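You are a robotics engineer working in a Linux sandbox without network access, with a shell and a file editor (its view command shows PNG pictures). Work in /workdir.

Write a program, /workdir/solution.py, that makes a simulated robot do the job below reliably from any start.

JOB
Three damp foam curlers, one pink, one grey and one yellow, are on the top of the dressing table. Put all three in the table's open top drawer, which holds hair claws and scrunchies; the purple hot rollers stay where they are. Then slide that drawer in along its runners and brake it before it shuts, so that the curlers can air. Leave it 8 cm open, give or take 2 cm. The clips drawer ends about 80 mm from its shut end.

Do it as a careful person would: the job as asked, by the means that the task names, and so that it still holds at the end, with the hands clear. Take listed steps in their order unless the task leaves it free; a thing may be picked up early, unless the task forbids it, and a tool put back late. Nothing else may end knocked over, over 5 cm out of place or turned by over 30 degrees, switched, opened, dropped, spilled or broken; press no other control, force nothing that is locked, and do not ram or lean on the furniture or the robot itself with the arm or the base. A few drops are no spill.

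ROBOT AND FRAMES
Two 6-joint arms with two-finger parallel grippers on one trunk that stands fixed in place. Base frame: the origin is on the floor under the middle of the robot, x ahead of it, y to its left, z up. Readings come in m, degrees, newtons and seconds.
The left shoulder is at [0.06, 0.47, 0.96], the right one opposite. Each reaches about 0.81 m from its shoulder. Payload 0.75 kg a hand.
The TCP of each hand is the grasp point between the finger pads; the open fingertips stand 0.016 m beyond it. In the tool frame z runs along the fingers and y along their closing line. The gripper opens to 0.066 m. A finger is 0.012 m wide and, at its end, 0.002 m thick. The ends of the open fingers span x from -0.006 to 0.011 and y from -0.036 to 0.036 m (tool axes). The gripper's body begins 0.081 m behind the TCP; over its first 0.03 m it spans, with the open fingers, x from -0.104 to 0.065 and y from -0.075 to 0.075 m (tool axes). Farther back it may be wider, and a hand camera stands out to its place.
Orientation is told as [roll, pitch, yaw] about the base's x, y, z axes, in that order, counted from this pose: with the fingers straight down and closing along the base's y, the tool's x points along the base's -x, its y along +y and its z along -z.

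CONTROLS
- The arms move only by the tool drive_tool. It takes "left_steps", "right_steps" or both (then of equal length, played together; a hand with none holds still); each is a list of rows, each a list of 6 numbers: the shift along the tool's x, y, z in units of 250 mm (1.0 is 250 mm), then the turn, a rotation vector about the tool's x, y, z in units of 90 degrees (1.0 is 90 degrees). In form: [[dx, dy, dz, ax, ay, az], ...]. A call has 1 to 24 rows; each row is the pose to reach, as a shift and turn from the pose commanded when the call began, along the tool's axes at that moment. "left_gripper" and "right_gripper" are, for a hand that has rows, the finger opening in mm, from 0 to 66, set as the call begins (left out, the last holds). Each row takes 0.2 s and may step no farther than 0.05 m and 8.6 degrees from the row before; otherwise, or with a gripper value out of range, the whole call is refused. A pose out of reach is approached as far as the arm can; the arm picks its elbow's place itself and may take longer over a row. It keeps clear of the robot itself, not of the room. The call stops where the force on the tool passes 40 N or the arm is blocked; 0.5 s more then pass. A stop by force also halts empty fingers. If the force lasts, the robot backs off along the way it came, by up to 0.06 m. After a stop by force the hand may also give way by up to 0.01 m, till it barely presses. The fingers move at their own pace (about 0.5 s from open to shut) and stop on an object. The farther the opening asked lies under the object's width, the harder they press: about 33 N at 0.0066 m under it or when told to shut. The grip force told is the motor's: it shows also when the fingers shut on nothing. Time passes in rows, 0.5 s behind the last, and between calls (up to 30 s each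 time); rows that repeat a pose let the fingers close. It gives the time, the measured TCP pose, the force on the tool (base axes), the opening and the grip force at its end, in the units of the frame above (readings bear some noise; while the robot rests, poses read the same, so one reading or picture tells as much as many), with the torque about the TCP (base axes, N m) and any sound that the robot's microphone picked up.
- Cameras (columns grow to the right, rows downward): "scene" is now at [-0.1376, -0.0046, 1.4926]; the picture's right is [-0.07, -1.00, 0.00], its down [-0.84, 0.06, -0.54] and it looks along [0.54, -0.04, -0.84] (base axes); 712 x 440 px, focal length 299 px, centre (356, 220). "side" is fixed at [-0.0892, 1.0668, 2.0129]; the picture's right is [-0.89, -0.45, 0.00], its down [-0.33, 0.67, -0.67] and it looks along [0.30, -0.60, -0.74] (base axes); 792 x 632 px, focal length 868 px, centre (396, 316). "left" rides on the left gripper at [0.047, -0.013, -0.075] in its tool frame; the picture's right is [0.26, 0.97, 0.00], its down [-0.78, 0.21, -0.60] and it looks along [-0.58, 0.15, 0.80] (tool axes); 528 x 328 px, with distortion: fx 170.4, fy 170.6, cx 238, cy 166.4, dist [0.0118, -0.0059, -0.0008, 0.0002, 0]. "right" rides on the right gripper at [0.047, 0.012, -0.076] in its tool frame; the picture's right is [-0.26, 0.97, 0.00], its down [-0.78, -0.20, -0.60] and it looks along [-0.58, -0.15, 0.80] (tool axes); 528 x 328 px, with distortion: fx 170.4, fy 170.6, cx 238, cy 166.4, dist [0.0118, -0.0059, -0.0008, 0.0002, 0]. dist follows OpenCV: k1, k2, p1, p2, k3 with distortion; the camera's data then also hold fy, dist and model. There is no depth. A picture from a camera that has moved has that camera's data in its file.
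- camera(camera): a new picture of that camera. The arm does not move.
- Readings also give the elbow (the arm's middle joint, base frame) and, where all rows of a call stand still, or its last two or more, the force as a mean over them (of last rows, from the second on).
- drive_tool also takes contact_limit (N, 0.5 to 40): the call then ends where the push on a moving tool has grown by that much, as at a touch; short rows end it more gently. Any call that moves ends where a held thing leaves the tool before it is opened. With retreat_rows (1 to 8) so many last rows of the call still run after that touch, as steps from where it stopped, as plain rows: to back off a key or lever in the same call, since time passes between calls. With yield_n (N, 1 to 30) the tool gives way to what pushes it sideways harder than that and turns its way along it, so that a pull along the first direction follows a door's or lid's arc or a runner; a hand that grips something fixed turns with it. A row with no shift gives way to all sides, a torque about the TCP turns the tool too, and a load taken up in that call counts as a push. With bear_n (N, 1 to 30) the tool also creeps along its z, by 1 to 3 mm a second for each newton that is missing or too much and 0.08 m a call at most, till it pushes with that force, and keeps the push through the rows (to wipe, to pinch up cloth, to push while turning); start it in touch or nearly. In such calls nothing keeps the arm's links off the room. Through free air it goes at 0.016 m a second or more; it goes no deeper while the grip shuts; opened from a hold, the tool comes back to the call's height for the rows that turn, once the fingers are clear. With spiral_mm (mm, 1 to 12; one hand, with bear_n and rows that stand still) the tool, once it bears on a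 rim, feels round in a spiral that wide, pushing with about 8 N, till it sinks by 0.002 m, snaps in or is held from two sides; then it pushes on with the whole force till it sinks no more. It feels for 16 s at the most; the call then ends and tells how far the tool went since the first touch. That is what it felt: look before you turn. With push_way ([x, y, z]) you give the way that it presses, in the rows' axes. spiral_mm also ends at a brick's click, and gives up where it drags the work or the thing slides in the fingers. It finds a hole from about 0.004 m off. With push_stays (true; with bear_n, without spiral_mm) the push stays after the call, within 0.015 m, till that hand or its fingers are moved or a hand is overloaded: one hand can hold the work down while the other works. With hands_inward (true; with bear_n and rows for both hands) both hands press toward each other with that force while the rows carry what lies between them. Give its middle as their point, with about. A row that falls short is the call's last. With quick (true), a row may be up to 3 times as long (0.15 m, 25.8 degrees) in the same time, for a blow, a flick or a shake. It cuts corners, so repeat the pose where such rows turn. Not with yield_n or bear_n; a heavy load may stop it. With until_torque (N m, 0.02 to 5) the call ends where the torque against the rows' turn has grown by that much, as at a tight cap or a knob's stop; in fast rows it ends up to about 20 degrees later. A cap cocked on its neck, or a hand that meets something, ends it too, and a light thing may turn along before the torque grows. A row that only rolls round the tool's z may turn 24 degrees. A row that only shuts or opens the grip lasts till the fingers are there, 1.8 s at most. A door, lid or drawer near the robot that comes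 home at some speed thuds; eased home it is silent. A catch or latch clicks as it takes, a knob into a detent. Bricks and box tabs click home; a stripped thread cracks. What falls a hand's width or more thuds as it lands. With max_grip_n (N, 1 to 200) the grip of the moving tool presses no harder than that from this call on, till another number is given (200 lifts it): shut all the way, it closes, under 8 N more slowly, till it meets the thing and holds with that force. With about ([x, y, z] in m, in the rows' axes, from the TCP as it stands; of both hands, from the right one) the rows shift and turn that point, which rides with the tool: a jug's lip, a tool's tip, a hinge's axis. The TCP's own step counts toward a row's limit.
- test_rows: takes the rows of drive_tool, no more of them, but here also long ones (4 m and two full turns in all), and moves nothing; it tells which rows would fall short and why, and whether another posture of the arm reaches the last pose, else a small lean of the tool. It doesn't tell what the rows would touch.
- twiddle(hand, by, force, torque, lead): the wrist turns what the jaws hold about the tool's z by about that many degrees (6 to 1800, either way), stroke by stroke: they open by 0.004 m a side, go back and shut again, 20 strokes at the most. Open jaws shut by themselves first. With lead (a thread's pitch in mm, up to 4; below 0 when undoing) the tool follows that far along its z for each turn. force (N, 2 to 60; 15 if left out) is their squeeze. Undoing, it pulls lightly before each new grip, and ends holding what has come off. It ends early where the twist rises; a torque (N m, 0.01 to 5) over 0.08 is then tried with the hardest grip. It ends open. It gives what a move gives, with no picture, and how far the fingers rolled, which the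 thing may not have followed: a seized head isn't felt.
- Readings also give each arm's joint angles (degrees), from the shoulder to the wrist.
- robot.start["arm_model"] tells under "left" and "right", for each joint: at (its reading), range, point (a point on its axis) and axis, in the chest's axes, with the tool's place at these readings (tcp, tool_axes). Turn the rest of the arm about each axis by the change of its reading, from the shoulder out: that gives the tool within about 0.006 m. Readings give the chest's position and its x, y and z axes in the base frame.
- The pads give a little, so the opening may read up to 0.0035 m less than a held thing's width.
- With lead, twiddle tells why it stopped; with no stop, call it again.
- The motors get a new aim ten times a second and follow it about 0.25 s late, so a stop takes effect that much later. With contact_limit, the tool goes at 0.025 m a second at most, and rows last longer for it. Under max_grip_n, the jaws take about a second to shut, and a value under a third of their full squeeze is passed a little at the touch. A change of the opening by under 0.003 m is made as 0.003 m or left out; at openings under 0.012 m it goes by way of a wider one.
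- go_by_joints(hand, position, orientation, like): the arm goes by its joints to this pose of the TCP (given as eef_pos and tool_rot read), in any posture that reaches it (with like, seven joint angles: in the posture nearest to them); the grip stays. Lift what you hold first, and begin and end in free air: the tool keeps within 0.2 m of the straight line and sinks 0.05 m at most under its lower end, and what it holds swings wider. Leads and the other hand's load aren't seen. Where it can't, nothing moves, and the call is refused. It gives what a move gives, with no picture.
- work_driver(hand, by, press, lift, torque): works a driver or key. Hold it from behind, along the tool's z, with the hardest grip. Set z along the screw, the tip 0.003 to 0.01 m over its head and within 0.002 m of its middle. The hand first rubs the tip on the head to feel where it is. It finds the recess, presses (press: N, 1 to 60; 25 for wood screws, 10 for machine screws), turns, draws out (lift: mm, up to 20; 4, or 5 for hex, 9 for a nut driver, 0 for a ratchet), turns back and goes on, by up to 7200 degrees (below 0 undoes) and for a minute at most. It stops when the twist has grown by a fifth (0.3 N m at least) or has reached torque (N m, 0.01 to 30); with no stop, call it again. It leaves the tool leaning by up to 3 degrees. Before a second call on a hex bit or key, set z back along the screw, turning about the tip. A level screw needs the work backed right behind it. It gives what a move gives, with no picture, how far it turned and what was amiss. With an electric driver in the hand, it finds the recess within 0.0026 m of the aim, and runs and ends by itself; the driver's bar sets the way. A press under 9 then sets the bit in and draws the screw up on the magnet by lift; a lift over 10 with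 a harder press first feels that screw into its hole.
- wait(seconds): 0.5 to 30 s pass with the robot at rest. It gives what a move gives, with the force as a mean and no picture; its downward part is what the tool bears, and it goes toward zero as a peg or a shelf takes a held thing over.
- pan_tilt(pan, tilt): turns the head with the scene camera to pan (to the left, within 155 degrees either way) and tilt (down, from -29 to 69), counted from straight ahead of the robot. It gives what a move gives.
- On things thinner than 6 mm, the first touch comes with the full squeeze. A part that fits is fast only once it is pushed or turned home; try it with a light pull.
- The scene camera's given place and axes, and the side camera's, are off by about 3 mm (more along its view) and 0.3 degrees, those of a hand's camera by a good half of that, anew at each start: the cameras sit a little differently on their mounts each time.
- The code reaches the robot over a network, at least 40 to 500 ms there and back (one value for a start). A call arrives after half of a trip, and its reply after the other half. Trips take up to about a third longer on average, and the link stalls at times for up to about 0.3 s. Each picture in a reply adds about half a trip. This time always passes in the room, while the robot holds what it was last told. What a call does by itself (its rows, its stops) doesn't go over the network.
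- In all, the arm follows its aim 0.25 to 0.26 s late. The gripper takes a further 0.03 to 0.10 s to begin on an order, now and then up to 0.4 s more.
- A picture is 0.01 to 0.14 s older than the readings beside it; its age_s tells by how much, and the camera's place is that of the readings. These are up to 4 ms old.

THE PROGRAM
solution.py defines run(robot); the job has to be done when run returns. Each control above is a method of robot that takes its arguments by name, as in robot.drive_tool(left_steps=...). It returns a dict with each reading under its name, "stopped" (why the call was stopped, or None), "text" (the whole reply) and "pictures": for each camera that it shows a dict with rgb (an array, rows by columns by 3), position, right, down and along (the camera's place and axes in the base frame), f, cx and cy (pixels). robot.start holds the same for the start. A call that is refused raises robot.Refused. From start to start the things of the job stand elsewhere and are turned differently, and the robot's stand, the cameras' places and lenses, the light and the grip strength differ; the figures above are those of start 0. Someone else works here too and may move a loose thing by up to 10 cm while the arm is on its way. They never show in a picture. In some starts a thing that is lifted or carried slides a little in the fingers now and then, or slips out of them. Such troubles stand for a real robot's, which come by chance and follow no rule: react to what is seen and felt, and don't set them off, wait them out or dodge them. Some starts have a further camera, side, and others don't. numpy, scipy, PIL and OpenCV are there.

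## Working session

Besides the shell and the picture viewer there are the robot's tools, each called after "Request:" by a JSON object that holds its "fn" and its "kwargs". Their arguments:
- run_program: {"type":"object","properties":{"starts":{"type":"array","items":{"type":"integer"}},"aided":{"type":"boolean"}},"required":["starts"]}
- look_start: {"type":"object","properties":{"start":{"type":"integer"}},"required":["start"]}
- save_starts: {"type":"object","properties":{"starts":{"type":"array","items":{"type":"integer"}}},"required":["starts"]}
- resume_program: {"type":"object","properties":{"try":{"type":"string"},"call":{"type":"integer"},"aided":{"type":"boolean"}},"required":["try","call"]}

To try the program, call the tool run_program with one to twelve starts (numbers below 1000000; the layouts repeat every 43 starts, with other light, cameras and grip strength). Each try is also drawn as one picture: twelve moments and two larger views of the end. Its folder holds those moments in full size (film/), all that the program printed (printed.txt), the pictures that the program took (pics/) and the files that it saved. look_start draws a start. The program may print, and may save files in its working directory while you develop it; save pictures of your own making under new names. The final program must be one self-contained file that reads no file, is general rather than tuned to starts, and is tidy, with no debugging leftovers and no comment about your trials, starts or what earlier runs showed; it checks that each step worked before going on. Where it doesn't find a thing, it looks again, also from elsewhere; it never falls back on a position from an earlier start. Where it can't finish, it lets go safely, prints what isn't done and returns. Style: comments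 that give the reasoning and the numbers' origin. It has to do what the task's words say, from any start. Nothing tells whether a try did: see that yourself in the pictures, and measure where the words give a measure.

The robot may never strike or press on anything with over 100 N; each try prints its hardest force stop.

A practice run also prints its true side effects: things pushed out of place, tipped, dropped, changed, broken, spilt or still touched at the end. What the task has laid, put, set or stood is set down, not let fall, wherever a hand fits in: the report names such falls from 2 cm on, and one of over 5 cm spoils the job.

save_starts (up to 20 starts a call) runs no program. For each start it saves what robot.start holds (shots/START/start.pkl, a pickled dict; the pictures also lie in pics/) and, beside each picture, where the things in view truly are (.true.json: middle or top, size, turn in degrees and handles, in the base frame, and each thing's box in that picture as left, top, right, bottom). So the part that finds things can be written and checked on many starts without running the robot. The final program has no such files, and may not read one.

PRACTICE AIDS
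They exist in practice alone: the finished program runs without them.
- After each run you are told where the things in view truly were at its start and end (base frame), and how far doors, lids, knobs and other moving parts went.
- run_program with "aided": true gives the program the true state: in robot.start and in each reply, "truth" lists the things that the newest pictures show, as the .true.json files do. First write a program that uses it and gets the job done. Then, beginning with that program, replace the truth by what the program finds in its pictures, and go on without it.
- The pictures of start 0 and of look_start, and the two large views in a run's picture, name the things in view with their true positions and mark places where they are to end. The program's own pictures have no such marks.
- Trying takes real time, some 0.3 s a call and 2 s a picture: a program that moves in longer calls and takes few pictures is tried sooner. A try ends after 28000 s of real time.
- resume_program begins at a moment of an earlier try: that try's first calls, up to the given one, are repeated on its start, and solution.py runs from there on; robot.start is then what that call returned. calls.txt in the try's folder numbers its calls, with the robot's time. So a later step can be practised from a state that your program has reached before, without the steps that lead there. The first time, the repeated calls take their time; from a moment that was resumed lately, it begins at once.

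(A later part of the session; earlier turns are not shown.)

```bash
cd /workdir; mkdir -p dev; cat > dev/common.py <<'E'
import pickle, json, glob, os, numpy as np
def load(s):
    d=pickle.load(open(f'/workdir/shots/{s}/start.pkl','rb'))
    th={}
    for f in glob.glob(f'/workdir/shots/{s}/pics/*.true.json'):
        for t in json.load(open(f))['things']:
            key=(t['name'],tuple(t.get('centre',t.get('top'))))
            th[key]=t
    return d,list(th.values())
def starts():
    return sorted(int(x) for x in os.listdir('/workdir/shots'))
E
cd dev; python3 -c "
from common import *
for s in starts():
    d,th=load(s)
    p=d['pictures']['scene']
    print(s,list(d['pictures']),p['position'],p['f'],p['rgb'].shape,d['head pan, tilt'],d['chest position'],d['left_eef_pos'],d['right_eef_pos'])
    for t in th:
        if t['name']=='foam curler': print('    C',t['centre'],t['size'],t['tilt'],t['foot_top_z'])
    for t in th:
        if t['name']=='clips drawer': print('    D',{k:v for k,v in t.items() if k not in('name','box','moves')})
"
```

```text
0 ['scene', 'right', 'left', 'side'] [-0.1376 -0.0046  1.4926] 299.0 (440, 712, 3) [-3.8, 57.4] [-0.0002, -0.0, 0.9599] [0.32, 0.7261, 1.0609] [0.2717, -0.1026, 1.0719]
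    C [0.529, 0.144, 0.891] [0.033, 0.033, 0.062] 0 [0.86, 0.922]
    C [0.624, 0.297, 0.891] [0.033, 0.033, 0.062] 0 [0.86, 0.922]
    C [0.648, 0.192, 0.891] [0.033, 0.033, 0.062] 0 [0.86, 0.922]
    D {'top': [0.577, -0.116, 0.665], 'size': [0.396, 0.456], 'yaw': -84.0}
    D {'centre': [0.509, -0.123, 0.699], 'handles': [[0.287, -0.146, 0.734]], 'axis': [-0.99, -0.1, 0.0], 'now': 0.21, 'shut_open': [0.0, 0.385]}
1 ['scene', 'right', 'left', 'side'] [-0.1342  0.0041  1.4967] 300.2 (440, 712, 3) [3.3, 54.2] [0.0001, 0.0001, 0.96] [0.2863, 0.3056, 1.1596] [0.3957, -0.4694, 1.0361]
    C [0.788, 0.313, 0.891] [0.033, 0.033, 0.062] 0 [0.86, 0.922]
    C [0.631, 0.391, 0.891] [0.033, 0.033, 0.062] 0 [0.86, 0.922]
    C [0.669, 0.455, 0.891] [0.033, 0.033, 0.062] 0 [0.86, 0.922]
    D {'top': [0.587, 0.032, 0.665], 'size': [0.396, 0.456], 'yaw': -95.0}
    D {'centre': [0.519, 0.038, 0.699], 'handles': [[0.297, 0.058, 0.734]], 'axis': [-1.0, 0.09, 0.0], 'now': 0.21, 'shut_open': [0.0, 0.385]}
2 ['scene', 'right', 'left', 'side'] [-0.1294  0.0185  1.5064] 319.7 (440, 712, 3) [13.4, 46.8] [-0.0002, 0.0001, 0.9599] [0.2892, 0.7537, 1.0613] [0.2822, -0.0684, 1.0722]
    C [0.594, 0.16, 0.891] [0.033, 0.033, 0.062] 0 [0.86, 0.922]
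    C [0.543, 0.366, 0.891] [0.033, 0.033, 0.062] 0 [0.86, 0.922]
    C [0.724, 0.394, 0.891] [0.033, 0.033, 0.062] 0 [0.86, 0.922]
    D {'top': [0.605, -0.078, 0.665], 'size': [0.396, 0.456], 'yaw': -83.0}
    D {'centre': [0.537, -0.086, 0.699], 'handles': [[0.315, -0.112, 0.734]], 'axis': [-0.99, -0.12, 0.0], 'now': 0.21, 'shut_open': [0.0, 0.385]}
3 ['scene', 'right', 'left', 'side'] [-0.1352  0.0065  1.4956] 270.2 (440, 712, 3) [5.2, 55.1] [-0.0002, -0.0001, 0.96] [0.3442, 0.6991, 1.0608] [0.3139, -0.1641, 1.0724]
    C [0.559, 0.237, 0.891] [0.033, 0.033, 0.062] 0 [0.86, 0.922]
    C [0.527, 0.154, 0.891] [0.033, 0.033, 0.062] 0 [0.86, 0.922]
    C [0.684, 0.156, 0.891] [0.033, 0.033, 0.062] 0 [0.86, 0.922]
    D {'top': [0.545, -0.188, 0.665], 'size': [0.396, 0.456], 'yaw': -90.0}
    D {'centre': [0.477, -0.188, 0.699], 'handles': [[0.253, -0.189, 0.734]], 'axis': [-1.0, 0.0, 0.0], 'now': 0.21, 'shut_open': [0.0, 0.385]}
4 ['scene', 'right', 'left', 'side'] [-0.1313 -0.0254  1.5066] 293.6 (440, 712, 3) [-18.6, 46.8] [0.0001, 0.0001, 0.96] [0.3626, 0.6739, 1.0647] [0.3457, -0.236, 1.0735]
    C [0.691, 0.125, 0.891] [0.033, 0.033, 0.062] 0 [0.86, 0.922]
    C [0.552, 0.212, 0.891] [0.033, 0.033, 0.062] 0 [0.86, 0.922]
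    C [0.586, 0.135, 0.891] [0.033, 0.033, 0.062] 0 [0.86, 0.922]
    D {'top': [0.567, -0.221, 0.665], 'size': [0.396, 0.456], 'yaw': -84.0}
    D {'centre': [0.498, -0.229, 0.699], 'handles': [[0.276, -0.254, 0.734]], 'axis': [-0.99, -0.11, 0.0], 'now': 0.21, 'shut_open': [0.0, 0.385]}
5 ['scene', 'right', 'left', 'side'] [-0.1311 -0.0102  1.5014] 291.2 (440, 712, 3) [-7.7, 50.5] [0.0, 0.0, 0.9601] [0.3284, 0.7174, 1.0607] [0.2624, -0.1238, 1.0723]
    C [0.615, 0.264, 0.891] [0.033, 0.033, 0.062] 0 [0.86, 0.922]
    C [0.554, 0.153, 0.891] [0.033, 0.033, 0.062] 0 [0.86, 0.922]
    C [0.704, 0.208, 0.891] [0.033, 0.033, 0.062] 0 [0.86, 0.922]
    D {'top': [0.592, -0.155, 0.665], 'size': [0.396, 0.456], 'yaw': -89.0}
    D {'centre': [0.523, -0.156, 0.699], 'handles': [[0.3, -0.161, 0.734]], 'axis': [-1.0, -0.02, 0.0], 'now': 0.21, 'shut_open': [0.0, 0.385]}
6 ['scene', 'right', 'left', 'side'] [-0.1417 -0.0182  1.4907] 294.9 (440, 712, 3) [-15.6, 59.0] [-0.0, 0.0, 0.96] [0.3227, 0.7232, 1.0635] [0.2624, -0.125, 1.0729]
    C [0.644, 0.134, 0.891] [0.033, 0.033, 0.062] 0 [0.86, 0.922]
    C [0.691, 0.254, 0.891] [0.033, 0.033, 0.062] 0 [0.86, 0.922]
    C [0.722, 0.171, 0.891] [0.033, 0.033, 0.062] 0 [0.86, 0.922]
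    D {'top': [0.592, -0.137, 0.665], 'size': [0.396, 0.456], 'yaw': -94.0}
    D {'centre': [0.524, -0.133, 0.699], 'handles': [[0.301, -0.119, 0.734]], 'axis': [-1.0, 0.06, 0.0], 'now': 0.21, 'shut_open': [0.0, 0.385]}
7 ['scene', 'right', 'left', 'side'] [-0.1235  0.0056  1.5135] 265.1 (440, 712, 3) [3.9, 41.9] [0.0001, -0.0, 0.96] [0.3452, 0.2372, 1.0732] [0.276, -0.0896, 1.0722]
    C [0.658, 0.235, 0.891] [0.033, 0.033, 0.062] 0 [0.86, 0.922]
    C [0.55, 0.246, 0.891] [0.033, 0.033, 0.062] 0 [0.86, 0.922]
    C [0.726, 0.42, 0.891] [0.033, 0.033, 0.062] 0 [0.86, 0.922]
    D {'top': [0.612, -0.096, 0.665], 'size': [0.396, 0.456], 'yaw': -85.0}
    D {'centre': [0.544, -0.103, 0.699], 'handles': [[0.322, -0.124, 0.734]], 'axis': [-1.0, -0.09, 0.0], 'now': 0.21, 'shut_open': [0.0, 0.385]}
8 ['scene', 'right', 'left', 'side'] [-0.1309 -0.0152  1.503 ] 290.5 (440, 712, 3) [-11.3, 49.4] [-0.0003, -0.0001, 0.9599] [0.2982, 0.7463, 1.0597] [0.2829, -0.0641, 1.0716]
    C [0.622, 0.182, 0.891] [0.033, 0.033, 0.062] 0 [0.86, 0.922]
    C [0.573, 0.317, 0.891] [0.033, 0.033, 0.062] 0 [0.86, 0.922]
    C [0.697, 0.389, 0.891] [0.033, 0.033, 0.062] 0 [0.86, 0.922]
    D {'top': [0.625, -0.103, 0.665], 'size': [0.396, 0.456], 'yaw': -86.0}
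    D {'centre': [0.557, -0.108, 0.699], 'handles': [[0.334, -0.124, 0.734]], 'axis': [-1.0, -0.07, 0.0], 'now': 0.21, 'shut_open': [0.0, 0.385]}
9 ['scene', 'right', 'left', 'side'] [-0.1345  0.0099  1.497 ] 333.3 (440, 712, 3) [7.7, 53.9] [0.0, 0.0, 0.9599] [0.2613, 0.7718, 1.0692] [0.2858, -0.0506, 1.0712]
    C [0.548, 0.307, 0.891] [0.033, 0.033, 0.062] 0 [0.86, 0.922]
    C [0.535, 0.36, 0.891] [0.033, 0.033, 0.062] 0 [0.86, 0.922]
    C [0.693, 0.303, 0.891] [0.033, 0.033, 0.062] 0 [0.86, 0.922]
    D {'top': [0.58, -0.022, 0.665], 'size': [0.396, 0.456], 'yaw': -83.0}
    D {'centre': [0.512, -0.03, 0.699], 'handles': [[0.29, -0.056, 0.734]], 'axis': [-0.99, -0.12, 0.0], 'now': 0.21, 'shut_open': [0.0, 0.385]}
10 ['scene', 'right', 'left', 'side'] [-0.1316  0.0245  1.5055] 281.4 (440, 712, 3) [18.0, 47.5] [-0.0, -0.0, 0.96] [0.3171, 0.451, 1.1529] [0.3957, -0.4712, 1.0356]
    C [0.423, 0.471, 0.891] [0.033, 0.033, 0.062] 0 [0.86, 0.922]
    C [0.334, 0.624, 0.891] [0.033, 0.033, 0.062] 0 [0.86, 0.922]
    C [0.393, 0.73, 0.891] [0.033, 0.033, 0.062] 0 [0.86, 0.922]
    D {'top': [0.555, 0.271, 0.665], 'size': [0.396, 0.456], 'yaw': -52.0}
    D {'centre': [0.501, 0.229, 0.699], 'handles': [[0.325, 0.091, 0.734]], 'axis': [-0.79, -0.62, 0.0], 'now': 0.21, 'shut_open': [0.0, 0.385]}
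11 ['scene', 'right', 'left', 'side'] [-0.128   0.0017  1.5052] 292.0 (440, 712, 3) [1.2, 47.7] [-0.0001, 0.0001, 0.9601] [0.3278, 0.7182, 1.0622] [0.2761, -0.0887, 1.0721]
    C [0.661, 0.172, 0.891] [0.033, 0.033, 0.062] 0 [0.86, 0.922]
    C [0.626, 0.241, 0.891] [0.033, 0.033, 0.062] 0 [0.86, 0.922]
    C [0.747, 0.21, 0.891] [0.033, 0.033, 0.062] 0 [0.86, 0.922]
    D {'top': [0.617, -0.145, 0.665], 'size': [0.396, 0.456], 'yaw': -87.0}
    D {'centre': [0.548, -0.149, 0.699], 'handles': [[0.325, -0.16, 0.734]], 'axis': [-1.0, -0.05, 0.0], 'now': 0.21, 'shut_open': [0.0, 0.385]}
12 ['scene', 'right', 'left', 'side'] [-0.1391  0.0276  1.497 ] 297.3 (440, 712, 3) [22.1, 53.9] [0.0001, 0.0001, 0.9599] [0.3727, 0.4227, 1.1035] [0.3953, -0.4692, 1.0355]
    C [0.445, 0.582, 0.891] [0.033, 0.033, 0.062] 0 [0.86, 0.922]
    C [0.344, 0.445, 0.891] [0.033, 0.033, 0.062] 0 [0.86, 0.922]
    C [0.387, 0.622, 0.891] [0.033, 0.033, 0.062] 0 [0.86, 0.922]
    D {'top': [0.554, 0.236, 0.665], 'size': [0.396, 0.456], 'yaw': -52.0}
    D {'centre': [0.5, 0.193, 0.699], 'handles': [[0.325, 0.054, 0.734]], 'axis': [-0.78, -0.62, 0.0], 'now': 0.21, 'shut_open': [0.0, 0.385]}
13 ['scene', 'right', 'left', 'side'] [-0.1263 -0.0081  1.5088] 321.3 (440, 712, 3) [-5.7, 45.2] [-0.0, 0.0, 0.9601] [0.3097, 0.7358, 1.0584] [0.2667, -0.1145, 1.0728]
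    C [0.754, 0.25, 0.891] [0.033, 0.033, 0.062] 0 [0.86, 0.922]
    C [0.56, 0.203, 0.891] [0.033, 0.033, 0.062] 0 [0.86, 0.922]
    C [0.654, 0.19, 0.891] [0.033, 0.033, 0.062] 0 [0.86, 0.922]
    D {'top': [0.597, -0.102, 0.665], 'size': [0.396, 0.456], 'yaw': -90.0}
    D {'centre': [0.528, -0.102, 0.699], 'handles': [[0.305, -0.104, 0.734]], 'axis': [-1.0, -0.01, 0.0], 'now': 0.21, 'shut_open': [0.0, 0.385]}
14 ['scene', 'right', 'left', 'side'] [-0.1261  0.0044  1.5086] 309.1 (440, 712, 3) [3.1, 45.3] [0.0, -0.0001, 0.9602] [0.218, 0.6887, 1.1273] [0.2879, -0.0395, 1.0719]
    C [0.732, 0.324, 0.891] [0.033, 0.033, 0.062] 0 [0.86, 0.922]
    C [0.628, 0.266, 0.891] [0.033, 0.033, 0.062] 0 [0.86, 0.922]
    C [0.663, 0.329, 0.891] [0.033, 0.033, 0.062] 0 [0.86, 0.922]
    D {'top': [0.636, -0.029, 0.665], 'size': [0.396, 0.456], 'yaw': -86.0}
    D {'centre': [0.568, -0.034, 0.699], 'handles': [[0.345, -0.048, 0.734]], 'axis': [-1.0, -0.07, 0.0], 'now': 0.21, 'shut_open': [0.0, 0.385]}
15 ['scene', 'right', 'left', 'side'] [-0.1282 -0.011   1.5061] 271.3 (440, 712, 3) [-8.0, 47.1] [0.0001, 0.0001, 0.96] [0.316, 0.1606, 1.0726] [0.2761, -0.0907, 1.0725]
    C [0.549, 0.211, 0.891] [0.033, 0.033, 0.062] 0 [0.86, 0.922]
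    C [0.609, 0.237, 0.891] [0.033, 0.033, 0.062] 0 [0.86, 0.922]
    C [0.752, 0.216, 0.891] [0.033, 0.033, 0.062] 0 [0.86, 0.922]
    D {'top': [0.602, -0.129, 0.665], 'size': [0.396, 0.456], 'yaw': -85.0}
    D {'centre': [0.534, -0.134, 0.699], 'handles': [[0.311, -0.152, 0.734]], 'axis': [-1.0, -0.08, 0.0], 'now': 0.21, 'shut_open': [0.0, 0.385]}
16 ['scene', 'right', 'left', 'side'] [-0.1287 -0.0073  1.5046] 265.5 (440, 712, 3) [-5.3, 48.2] [-0.0001, -0.0001, 0.9603] [0.284, 0.2115, 1.1532] [0.2835, -0.062, 1.0722]
    C [0.571, 0.216, 0.891] [0.033, 0.033, 0.062] 0 [0.86, 0.922]
    C [0.649, 0.427, 0.891] [0.033, 0.033, 0.062] 0 [0.86, 0.922]
    C [0.546, 0.365, 0.891] [0.033, 0.033, 0.062] 0 [0.86, 0.922]
    D {'top': [0.613, -0.049, 0.665], 'size': [0.396, 0.456], 'yaw': -84.0}
    D {'centre': [0.545, -0.057, 0.699], 'handles': [[0.322, -0.081, 0.734]], 'axis': [-0.99, -0.11, 0.0], 'now': 0.21, 'shut_open': [0.0, 0.385]}
17 ['scene', 'right', 'left', 'side'] [-0.1257  0.0145  1.5114] 291.2 (440, 712, 3) [10.1, 43.4] [-0.0, 0.0, 0.9599] [0.3146, 0.7322, 1.0815] [0.2755, -0.0916, 1.1126]
    C [0.646, 0.221, 0.891] [0.033, 0.033, 0.062] 0 [0.86, 0.922]
    C [0.607, 0.161, 0.891] [0.033, 0.033, 0.062] 0 [0.86, 0.922]
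    C [0.637, 0.308, 0.891] [0.033, 0.033, 0.062] 0 [0.86, 0.922]
    D {'top': [0.622, -0.11, 0.665], 'size': [0.396, 0.456], 'yaw': -86.0}
    D {'centre': [0.554, -0.116, 0.699], 'handles': [[0.331, -0.133, 0.734]], 'axis': [-1.0, -0.08, 0.0], 'now': 0.21, 'shut_open': [0.0, 0.385]}
18 ['scene', 'right', 'left', 'side'] [-0.1335  0.0025  1.4973] 350.1 (440, 712, 3) [2.0, 53.6] [-0.0, 0.0001, 0.9599] [0.2888, 0.7544, 1.0612] [0.2834, -0.0635, 1.072]
    C [0.612, 0.19, 0.891] [0.033, 0.033, 0.062] 0 [0.86, 0.922]
    C [0.615, 0.378, 0.891] [0.033, 0.033, 0.062] 0 [0.86, 0.922]
    C [0.599, 0.311, 0.891] [0.033, 0.033, 0.062] 0 [0.86, 0.922]
    D {'top': [0.619, -0.08, 0.665], 'size': [0.396, 0.456], 'yaw': -88.0}
    D {'centre': [0.55, -0.083, 0.699], 'handles': [[0.327, -0.092, 0.734]], 'axis': [-1.0, -0.04, 0.0], 'now': 0.21, 'shut_open': [0.0, 0.385]}
19 ['scene', 'right', 'left', 'side'] [-1.3210e-01  5.0000e-04  1.4992e+00] 366.0 (440, 712, 3) [0.3, 52.2] [0.0001, 0.0, 0.9601] [0.3053, 0.1802, 1.1244] [0.2808, -0.072, 1.0721]
    C [0.592, 0.129, 0.891] [0.033, 0.033, 0.062] 0 [0.86, 0.922]
    C [0.551, 0.308, 0.891] [0.033, 0.033, 0.062] 0 [0.86, 0.922]
    C [0.676, 0.33, 0.891] [0.033, 0.033, 0.062] 0 [0.86, 0.922]
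    D {'top': [0.578, -0.11, 0.665], 'size': [0.396, 0.456], 'yaw': -87.0}
    D {'centre': [0.509, -0.114, 0.699], 'handles': [[0.286, -0.125, 0.734]], 'axis': [-1.0, -0.05, 0.0], 'now': 0.21, 'shut_open': [0.0, 0.385]}
20 ['scene', 'right', 'left', 'side'] [-0.1355  0.0114  1.496 ] 270.9 (440, 712, 3) [9.0, 54.7] [0.0001, -0.0002, 0.96] [0.3042, 0.7411, 1.0608] [0.2756, -0.0915, 1.0721]
    C [0.694, 0.236, 0.891] [0.033, 0.033, 0.062] 0 [0.86, 0.922]
    C [0.624, 0.301, 0.891] [0.033, 0.033, 0.062] 0 [0.86, 0.922]
    C [0.538, 0.228, 0.891] [0.033, 0.033, 0.062] 0 [0.86, 0.922]
    D {'top': [0.576, -0.11, 0.665], 'size': [0.396, 0.456], 'yaw': -89.0}
    D {'centre': [0.508, -0.111, 0.699], 'handles': [[0.284, -0.116, 0.734]], 'axis': [-1.0, -0.02, 0.0], 'now': 0.21, 'shut_open': [0.0, 0.385]}
21 ['scene', 'right', 'left', 'side'] [-0.1282  0.0131  1.5066] 268.0 (440, 712, 3) [9.4, 46.7] [-0.0002, -0.0002, 0.9601] [0.3501, 0.4266, 1.1382] [0.3956, -0.4714, 1.0362]
    C [0.533, 0.342, 0.891] [0.033, 0.033, 0.062] 0 [0.86, 0.922]
    C [0.414, 0.486, 0.891] [0.033, 0.033, 0.062] 0 [0.86, 0.922]
    C [0.578, 0.552, 0.891] [0.033, 0.033, 0.062] 0 [0.86, 0.922]
    D {'top': [0.619, 0.167, 0.665], 'size': [0.396, 0.456], 'yaw': -52.0}
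    D {'centre': [0.565, 0.125, 0.699], 'handles': [[0.389, -0.013, 0.734]], 'axis': [-0.79, -0.62, 0.0], 'now': 0.21, 'shut_open': [0.0, 0.385]}
22 ['scene', 'right', 'left', 'side'] [-0.1259 -0.0056  1.509 ] 273.3 (440, 712, 3) [-4.0, 45.0] [0.0, -0.0001, 0.96] [0.3064, 0.178, 1.0738] [0.2795, -0.0777, 1.1043]
    C [0.725, 0.245, 0.891] [0.033, 0.033, 0.062] 0 [0.86, 0.922]
    C [0.587, 0.354, 0.891] [0.033, 0.033, 0.062] 0 [0.86, 0.922]
    C [0.593, 0.191, 0.891] [0.033, 0.033, 0.062] 0 [0.86, 0.922]
    D {'top': [0.591, -0.119, 0.665], 'size': [0.396, 0.456], 'yaw': -88.0}
    D {'centre': [0.522, -0.122, 0.699], 'handles': [[0.299, -0.131, 0.734]], 'axis': [-1.0, -0.04, 0.0], 'now': 0.21, 'shut_open': [0.0, 0.385]}
23 ['scene', 'right', 'left', 'side'] [-0.1238 -0.0098  1.5137] 262.2 (440, 712, 3) [-6.8, 41.8] [0.0001, -0.0001, 0.96] [0.2967, 0.1945, 1.0944] [0.272, -0.1014, 1.0721]
    C [0.57, 0.179, 0.891] [0.033, 0.033, 0.062] 0 [0.86, 0.922]
    C [0.684, 0.306, 0.891] [0.033, 0.033, 0.062] 0 [0.86, 0.922]
    C [0.729, 0.365, 0.891] [0.033, 0.033, 0.062] 0 [0.86, 0.922]
    D {'top': [0.565, -0.107, 0.665], 'size': [0.396, 0.456], 'yaw': -97.0}
    D {'centre': [0.497, -0.098, 0.699], 'handles': [[0.275, -0.072, 0.734]], 'axis': [-0.99, 0.12, 0.0], 'now': 0.21, 'shut_open': [0.0, 0.385]}
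24 ['scene', 'right', 'left', 'side'] [-0.1292 -0.0127  1.5048] 335.6 (440, 712, 3) [-9.2, 48.0] [-0.0002, -0.0001, 0.9599] [0.2857, 0.7526, 1.1142] [0.2736, -0.0967, 1.0725]
    C [0.646, 0.297, 0.891] [0.033, 0.033, 0.062] 0 [0.86, 0.922]
    C [0.672, 0.354, 0.891] [0.033, 0.033, 0.062] 0 [0.86, 0.922]
    C [0.707, 0.277, 0.891] [0.033, 0.033, 0.062] 0 [0.86, 0.922]
    D {'top': [0.623, -0.071, 0.665], 'size': [0.396, 0.456], 'yaw': -85.0}
    D {'centre': [0.555, -0.077, 0.699], 'handles': [[0.333, -0.097, 0.734]], 'axis': [-1.0, -0.09, 0.0], 'now': 0.21, 'shut_open': [0.0, 0.385]}
25 ['scene', 'right', 'left', 'side'] [-0.1356 -0.0237  1.4996] 270.5 (440, 712, 3) [-18.4, 51.9] [-0.0001, -0.0001, 0.96] [0.343, 0.7, 1.0566] [0.2699, -0.1061, 1.072]
    C [0.53, 0.122, 0.891] [0.033, 0.033, 0.062] 0 [0.86, 0.922]
    C [0.53, 0.283, 0.891] [0.033, 0.033, 0.062] 0 [0.86, 0.922]
    C [0.549, 0.223, 0.891] [0.033, 0.033, 0.062] 0 [0.86, 0.922]
    D {'top': [0.575, -0.193, 0.665], 'size': [0.396, 0.456], 'yaw': -87.0}
    D {'centre': [0.506, -0.197, 0.699], 'handles': [[0.283, -0.21, 0.734]], 'axis': [-1.0, -0.06, 0.0], 'now': 0.21, 'shut_open': [0.0, 0.385]}
26 ['scene', 'right', 'left', 'side'] [-0.1288  0.0066  1.5044] 316.4 (440, 712, 3) [4.8, 48.3] [0.0001, -0.0, 0.9602] [0.3096, 0.7361, 1.0596] [0.2769, -0.0868, 1.0717]
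    C [0.592, 0.225, 0.891] [0.033, 0.033, 0.062] 0 [0.86, 0.922]
    C [0.633, 0.365, 0.891] [0.033, 0.033, 0.062] 0 [0.86, 0.922]
    C [0.689, 0.209, 0.891] [0.033, 0.033, 0.062] 0 [0.86, 0.922]
    D {'top': [0.57, -0.145, 0.665], 'size': [0.396, 0.456], 'yaw': -93.0}
    D {'centre': [0.501, -0.141, 0.699], 'handles': [[0.278, -0.13, 0.734]], 'axis': [-1.0, 0.05, 0.0], 'now': 0.21, 'shut_open': [0.0, 0.385]}
27 ['scene', 'right', 'left', 'side'] [-0.1347 -0.0351  1.5072] 263.9 (440, 712, 3) [-25.9, 46.3] [-0.0001, -0.0002, 0.9601] [0.3479, 0.6939, 1.0584] [0.2653, -0.1172, 1.0726]
    C [0.582, 0.139, 0.891] [0.033, 0.033, 0.062] 0 [0.86, 0.922]
    C [0.608, 0.205, 0.891] [0.033, 0.033, 0.062] 0 [0.86, 0.922]
    C [0.709, 0.101, 0.891] [0.033, 0.033, 0.062] 0 [0.86, 0.922]
    D {'top': [0.56, -0.2, 0.665], 'size': [0.396, 0.456], 'yaw': -95.0}
    D {'centre': [0.492, -0.195, 0.699], 'handles': [[0.269, -0.176, 0.734]], 'axis': [-1.0, 0.08, 0.0], 'now': 0.21, 'shut_open': [0.0, 0.385]}
28 ['scene', 'right', 'left', 'side'] [-0.1318 -0.0144  1.5016] 281.9 (440, 712, 3) [-10.8, 50.4] [-0.0001, 0.0001, 0.96] [0.3156, 0.162, 1.0945] [0.2736, -0.0961, 1.0726]
    C [0.534, 0.135, 0.891] [0.033, 0.033, 0.062] 0 [0.86, 0.922]
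    C [0.588, 0.238, 0.891] [0.033, 0.033, 0.062] 0 [0.86, 0.922]
    C [0.54, 0.341, 0.891] [0.033, 0.033, 0.062] 0 [0.86, 0.922]
    D {'top': [0.572, -0.111, 0.665], 'size': [0.396, 0.456], 'yaw': -87.0}
    D {'centre': [0.504, -0.114, 0.699], 'handles': [[0.28, -0.123, 0.734]], 'axis': [-1.0, -0.04, 0.0], 'now': 0.21, 'shut_open': [0.0, 0.385]}
29 ['scene', 'right', 'left', 'side'] [-0.1351  0.0048  1.4956] 322.9 (440, 712, 3) [3.9, 55.1] [-0.0002, 0.0001, 0.9598] [0.3145, 0.733, 1.0947] [0.2727, -0.0973, 1.0723]
    C [0.607, 0.088, 0.891] [0.033, 0.033, 0.062] 0 [0.86, 0.922]
    C [0.615, 0.273, 0.891] [0.033, 0.033, 0.062] 0 [0.86, 0.922]
    C [0.709, 0.333, 0.891] [0.033, 0.033, 0.062] 0 [0.86, 0.922]
    D {'top': [0.583, -0.143, 0.665], 'size': [0.396, 0.456], 'yaw': -96.0}
    D {'centre': [0.515, -0.137, 0.699], 'handles': [[0.293, -0.114, 0.734]], 'axis': [-1.0, 0.1, 0.0], 'now': 0.21, 'shut_open': [0.0, 0.385]}
30 ['scene', 'right', 'left', 'side'] [-0.1372  0.0273  1.4993] 342.6 (440, 712, 3) [21.3, 52.2] [-0.0001, 0.0, 0.9599] [0.3255, 0.3509, 1.1221] [0.3955, -0.4711, 1.0355]
    C [0.682, 0.402, 0.891] [0.033, 0.033, 0.062] 0 [0.86, 0.922]
    C [0.529, 0.522, 0.891] [0.033, 0.033, 0.062] 0 [0.86, 0.922]
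    C [0.636, 0.549, 0.891] [0.033, 0.033, 0.062] 0 [0.86, 0.922]
    D {'top': [0.547, 0.046, 0.665], 'size': [0.396, 0.456], 'yaw': -88.0}
    D {'centre': [0.479, 0.043, 0.699], 'handles': [[0.255, 0.033, 0.734]], 'axis': [-1.0, -0.04, 0.0], 'now': 0.21, 'shut_open': [0.0, 0.385]}
31 ['scene', 'right', 'left', 'side'] [-0.1356 -0.0067  1.4952] 285.9 (440, 712, 3) [-5.4, 55.3] [0.0001, -0.0001, 0.9601] [0.3028, 0.7428, 1.062] [0.2817, -0.0694, 1.0714]
    C [0.574, 0.22, 0.891] [0.033, 0.033, 0.062] 0 [0.86, 0.922]
    C [0.526, 0.305, 0.891] [0.033, 0.033, 0.062] 0 [0.86, 0.922]
    C [0.634, 0.305, 0.891] [0.033, 0.033, 0.062] 0 [0.86, 0.922]
    D {'top': [0.545, -0.117, 0.665], 'size': [0.396, 0.456], 'yaw': -87.0}
    D {'centre': [0.477, -0.12, 0.699], 'handles': [[0.254, -0.133, 0.734]], 'axis': [-1.0, -0.05, 0.0], 'now': 0.21, 'shut_open': [0.0, 0.385]}
32 ['scene', 'right', 'left', 'side'] [-0.125   0.0159  1.513 ] 285.3 (440, 712, 3) [10.9, 42.3] [-0.0, -0.0, 0.96] [0.2868, 0.7562, 1.0619] [0.2791, -0.0808, 1.0935]
    C [0.579, 0.268, 0.891] [0.033, 0.033, 0.062] 0 [0.86, 0.922]
    C [0.598, 0.199, 0.891] [0.033, 0.033, 0.062] 0 [0.86, 0.922]
    C [0.657, 0.249, 0.891] [0.033, 0.033, 0.062] 0 [0.86, 0.922]
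    D {'top': [0.587, -0.057, 0.665], 'size': [0.396, 0.456], 'yaw': -91.0}
    D {'centre': [0.519, -0.056, 0.699], 'handles': [[0.295, -0.052, 0.734]], 'axis': [-1.0, 0.02, 0.0], 'now': 0.21, 'shut_open': [0.0, 0.385]}
33 ['scene', 'right', 'left', 'side'] [-0.1314  0.0309  1.5098] 281.5 (440, 712, 3) [22.2, 44.5] [-0.0, 0.0001, 0.96] [0.2876, 0.4099, 1.1458] [0.3956, -0.471, 1.0362]
    C [0.389, 0.568, 0.891] [0.033, 0.033, 0.062] 0 [0.86, 0.922]
    C [0.31, 0.722, 0.891] [0.033, 0.033, 0.062] 0 [0.86, 0.922]
    C [0.489, 0.621, 0.891] [0.033, 0.033, 0.062] 0 [0.86, 0.922]
    D {'top': [0.55, 0.286, 0.665], 'size': [0.396, 0.456], 'yaw': -51.0}
    D {'centre': [0.497, 0.243, 0.699], 'handles': [[0.324, 0.103, 0.734]], 'axis': [-0.78, -0.63, 0.0], 'now': 0.21, 'shut_open': [0.0, 0.385]}
34 ['scene', 'right', 'left', 'side'] [-0.125  -0.0064  1.5108] 294.3 (440, 712, 3) [-4.4, 43.8] [-0.0001, -0.0001, 0.96] [0.2363, 0.6726, 1.1182] [0.2704, -0.1043, 1.0729]
    C [0.594, 0.149, 0.891] [0.033, 0.033, 0.062] 0 [0.86, 0.922]
    C [0.588, 0.271, 0.891] [0.033, 0.033, 0.062] 0 [0.86, 0.922]
    C [0.684, 0.35, 0.891] [0.033, 0.033, 0.062] 0 [0.86, 0.922]
    D {'top': [0.601, -0.098, 0.665], 'size': [0.396, 0.456], 'yaw': -90.0}
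    D {'centre': [0.533, -0.098, 0.699], 'handles': [[0.309, -0.098, 0.734]], 'axis': [-1.0, 0.0, 0.0], 'now': 0.21, 'shut_open': [0.0, 0.385]}
35 ['scene', 'right', 'left', 'side'] [-0.1356 -0.0096  1.4955] 344.2 (440, 712, 3) [-7.7, 55.1] [-0.0002, 0.0, 0.9601] [0.3852, 0.2709, 1.0733] [0.2694, -0.1063, 1.0733]
    C [0.57, 0.233, 0.891] [0.033, 0.033, 0.062] 0 [0.86, 0.922]
    C [0.603, 0.29, 0.891] [0.033, 0.033, 0.062] 0 [0.86, 0.922]
    C [0.734, 0.323, 0.891] [0.033, 0.033, 0.062] 0 [0.86, 0.922]
    D {'top': [0.565, -0.118, 0.665], 'size': [0.396, 0.456], 'yaw': -92.0}
    D {'centre': [0.497, -0.116, 0.699], 'handles': [[0.273, -0.11, 0.734]], 'axis': [-1.0, 0.03, 0.0], 'now': 0.21, 'shut_open': [0.0, 0.385]}
36 ['scene', 'right', 'left', 'side'] [-0.13   -0.0147  1.5043] 279.6 (440, 712, 3) [-10.8, 48.4] [0.0001, 0.0001, 0.9599] [0.3111, 0.7362, 1.0934] [0.2751, -0.0928, 1.0721]
    C [0.628, 0.256, 0.891] [0.033, 0.033, 0.062] 0 [0.86, 0.922]
    C [0.622, 0.18, 0.891] [0.033, 0.033, 0.062] 0 [0.86, 0.922]
    C [0.575, 0.352, 0.891] [0.033, 0.033, 0.062] 0 [0.86, 0.922]
    D {'top': [0.559, -0.129, 0.665], 'size': [0.396, 0.456], 'yaw': -87.0}
    D {'centre': [0.49, -0.133, 0.699], 'handles': [[0.267, -0.145, 0.734]], 'axis': [-1.0, -0.06, 0.0], 'now': 0.21, 'shut_open': [0.0, 0.385]}
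37 ['scene', 'right', 'left', 'side'] [-0.1272  0.0038  1.5065] 267.6 (440, 712, 3) [2.8, 46.8] [0.0, -0.0, 0.9602] [0.3119, 0.7338, 1.0627] [0.2814, -0.0719, 1.1071]
    C [0.656, 0.259, 0.891] [0.033, 0.033, 0.062] 0 [0.86, 0.922]
    C [0.506, 0.333, 0.891] [0.033, 0.033, 0.062] 0 [0.86, 0.922]
    C [0.609, 0.182, 0.891] [0.033, 0.033, 0.062] 0 [0.86, 0.922]
    D {'top': [0.559, -0.122, 0.665], 'size': [0.396, 0.456], 'yaw': -84.0}
    D {'centre': [0.491, -0.128, 0.699], 'handles': [[0.268, -0.151, 0.734]], 'axis': [-1.0, -0.1, 0.0], 'now': 0.21, 'shut_open': [0.0, 0.385]}
38 ['scene', 'right', 'left', 'side'] [-0.129  -0.0108  1.5048] 362.8 (440, 712, 3) [-7.9, 48.0] [-0.0001, -0.0001, 0.9598] [0.3246, 0.7214, 1.0594] [0.2649, -0.1169, 1.1039]
    C [0.7, 0.217, 0.891] [0.033, 0.033, 0.062] 0 [0.86, 0.922]
    C [0.675, 0.3, 0.891] [0.033, 0.033, 0.062] 0 [0.86, 0.922]
    C [0.562, 0.169, 0.891] [0.033, 0.033, 0.062] 0 [0.86, 0.922]
    D {'top': [0.549, -0.176, 0.665], 'size': [0.396, 0.456], 'yaw': -96.0}
    D {'centre': [0.481, -0.169, 0.699], 'handles': [[0.258, -0.146, 0.734]], 'axis': [-0.99, 0.1, 0.0], 'now': 0.21, 'shut_open': [0.0, 0.385]}
39 ['scene', 'right', 'left', 'side'] [-0.1445  0.0284  1.4916] 314.6 (440, 712, 3) [24.4, 58.3] [-0.0001, -0.0, 0.96] [0.3212, 0.4625, 1.1834] [0.3949, -0.4691, 1.0355]
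    C [0.279, 0.526, 0.891] [0.033, 0.033, 0.062] 0 [0.86, 0.922]
    C [0.22, 0.64, 0.891] [0.033, 0.033, 0.062] 0 [0.86, 0.922]
    C [0.347, 0.544, 0.891] [0.033, 0.033, 0.062] 0 [0.86, 0.922]
    D {'top': [0.532, 0.261, 0.665], 'size': [0.396, 0.456], 'yaw': -52.0}
    D {'centre': [0.478, 0.218, 0.699], 'handles': [[0.303, 0.079, 0.734]], 'axis': [-0.78, -0.62, 0.0], 'now': 0.21, 'shut_open': [0.0, 0.385]}
```

```bash
cd /workdir/dev; mkdir -p v; cat > mont.py <<'E'
import cv2, numpy as np
def mont(ims, cols, path, labels=None, scale=1):
    ims=[cv2.resize(i,None,fx=scale,fy=scale,interpolation=cv2.INTER_CUBIC if scale>1 else cv2.INTER_AREA) if scale!=1 else i.copy() for i in ims]
    h=max(i.shape[0] for i in ims); w=max(i.shape[1] for i in ims)
    rows=(len(ims)+cols-1)//cols
    out=np.zeros((rows*h,cols*w,3),np.uint8)
    for k,i in enumerate(ims):
        if i.ndim==2: i=np.dstack([i]*3)
        i=np.ascontiguousarray(i)
        if labels: cv2.putText(i,str(labels[k]),(4,16),0,0.55,(0,255,0),1)
        out[k//cols*h:k//cols*h+i.shape[0],k%cols*w:k%cols*w+i.shape[1]]=i
    cv2.imwrite(path,out[...,::-1])
E
python3 -c "
from common import *
from mont import *
S=starts()
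for j in range(0,40,12):
    ss=S[j:j+12]
    mont([load(s)[0]['pictures']['scene']['rgb'][:330] for s in ss],3,f'v/scene{j}.png',ss)
"
```

```text
(no output)
```

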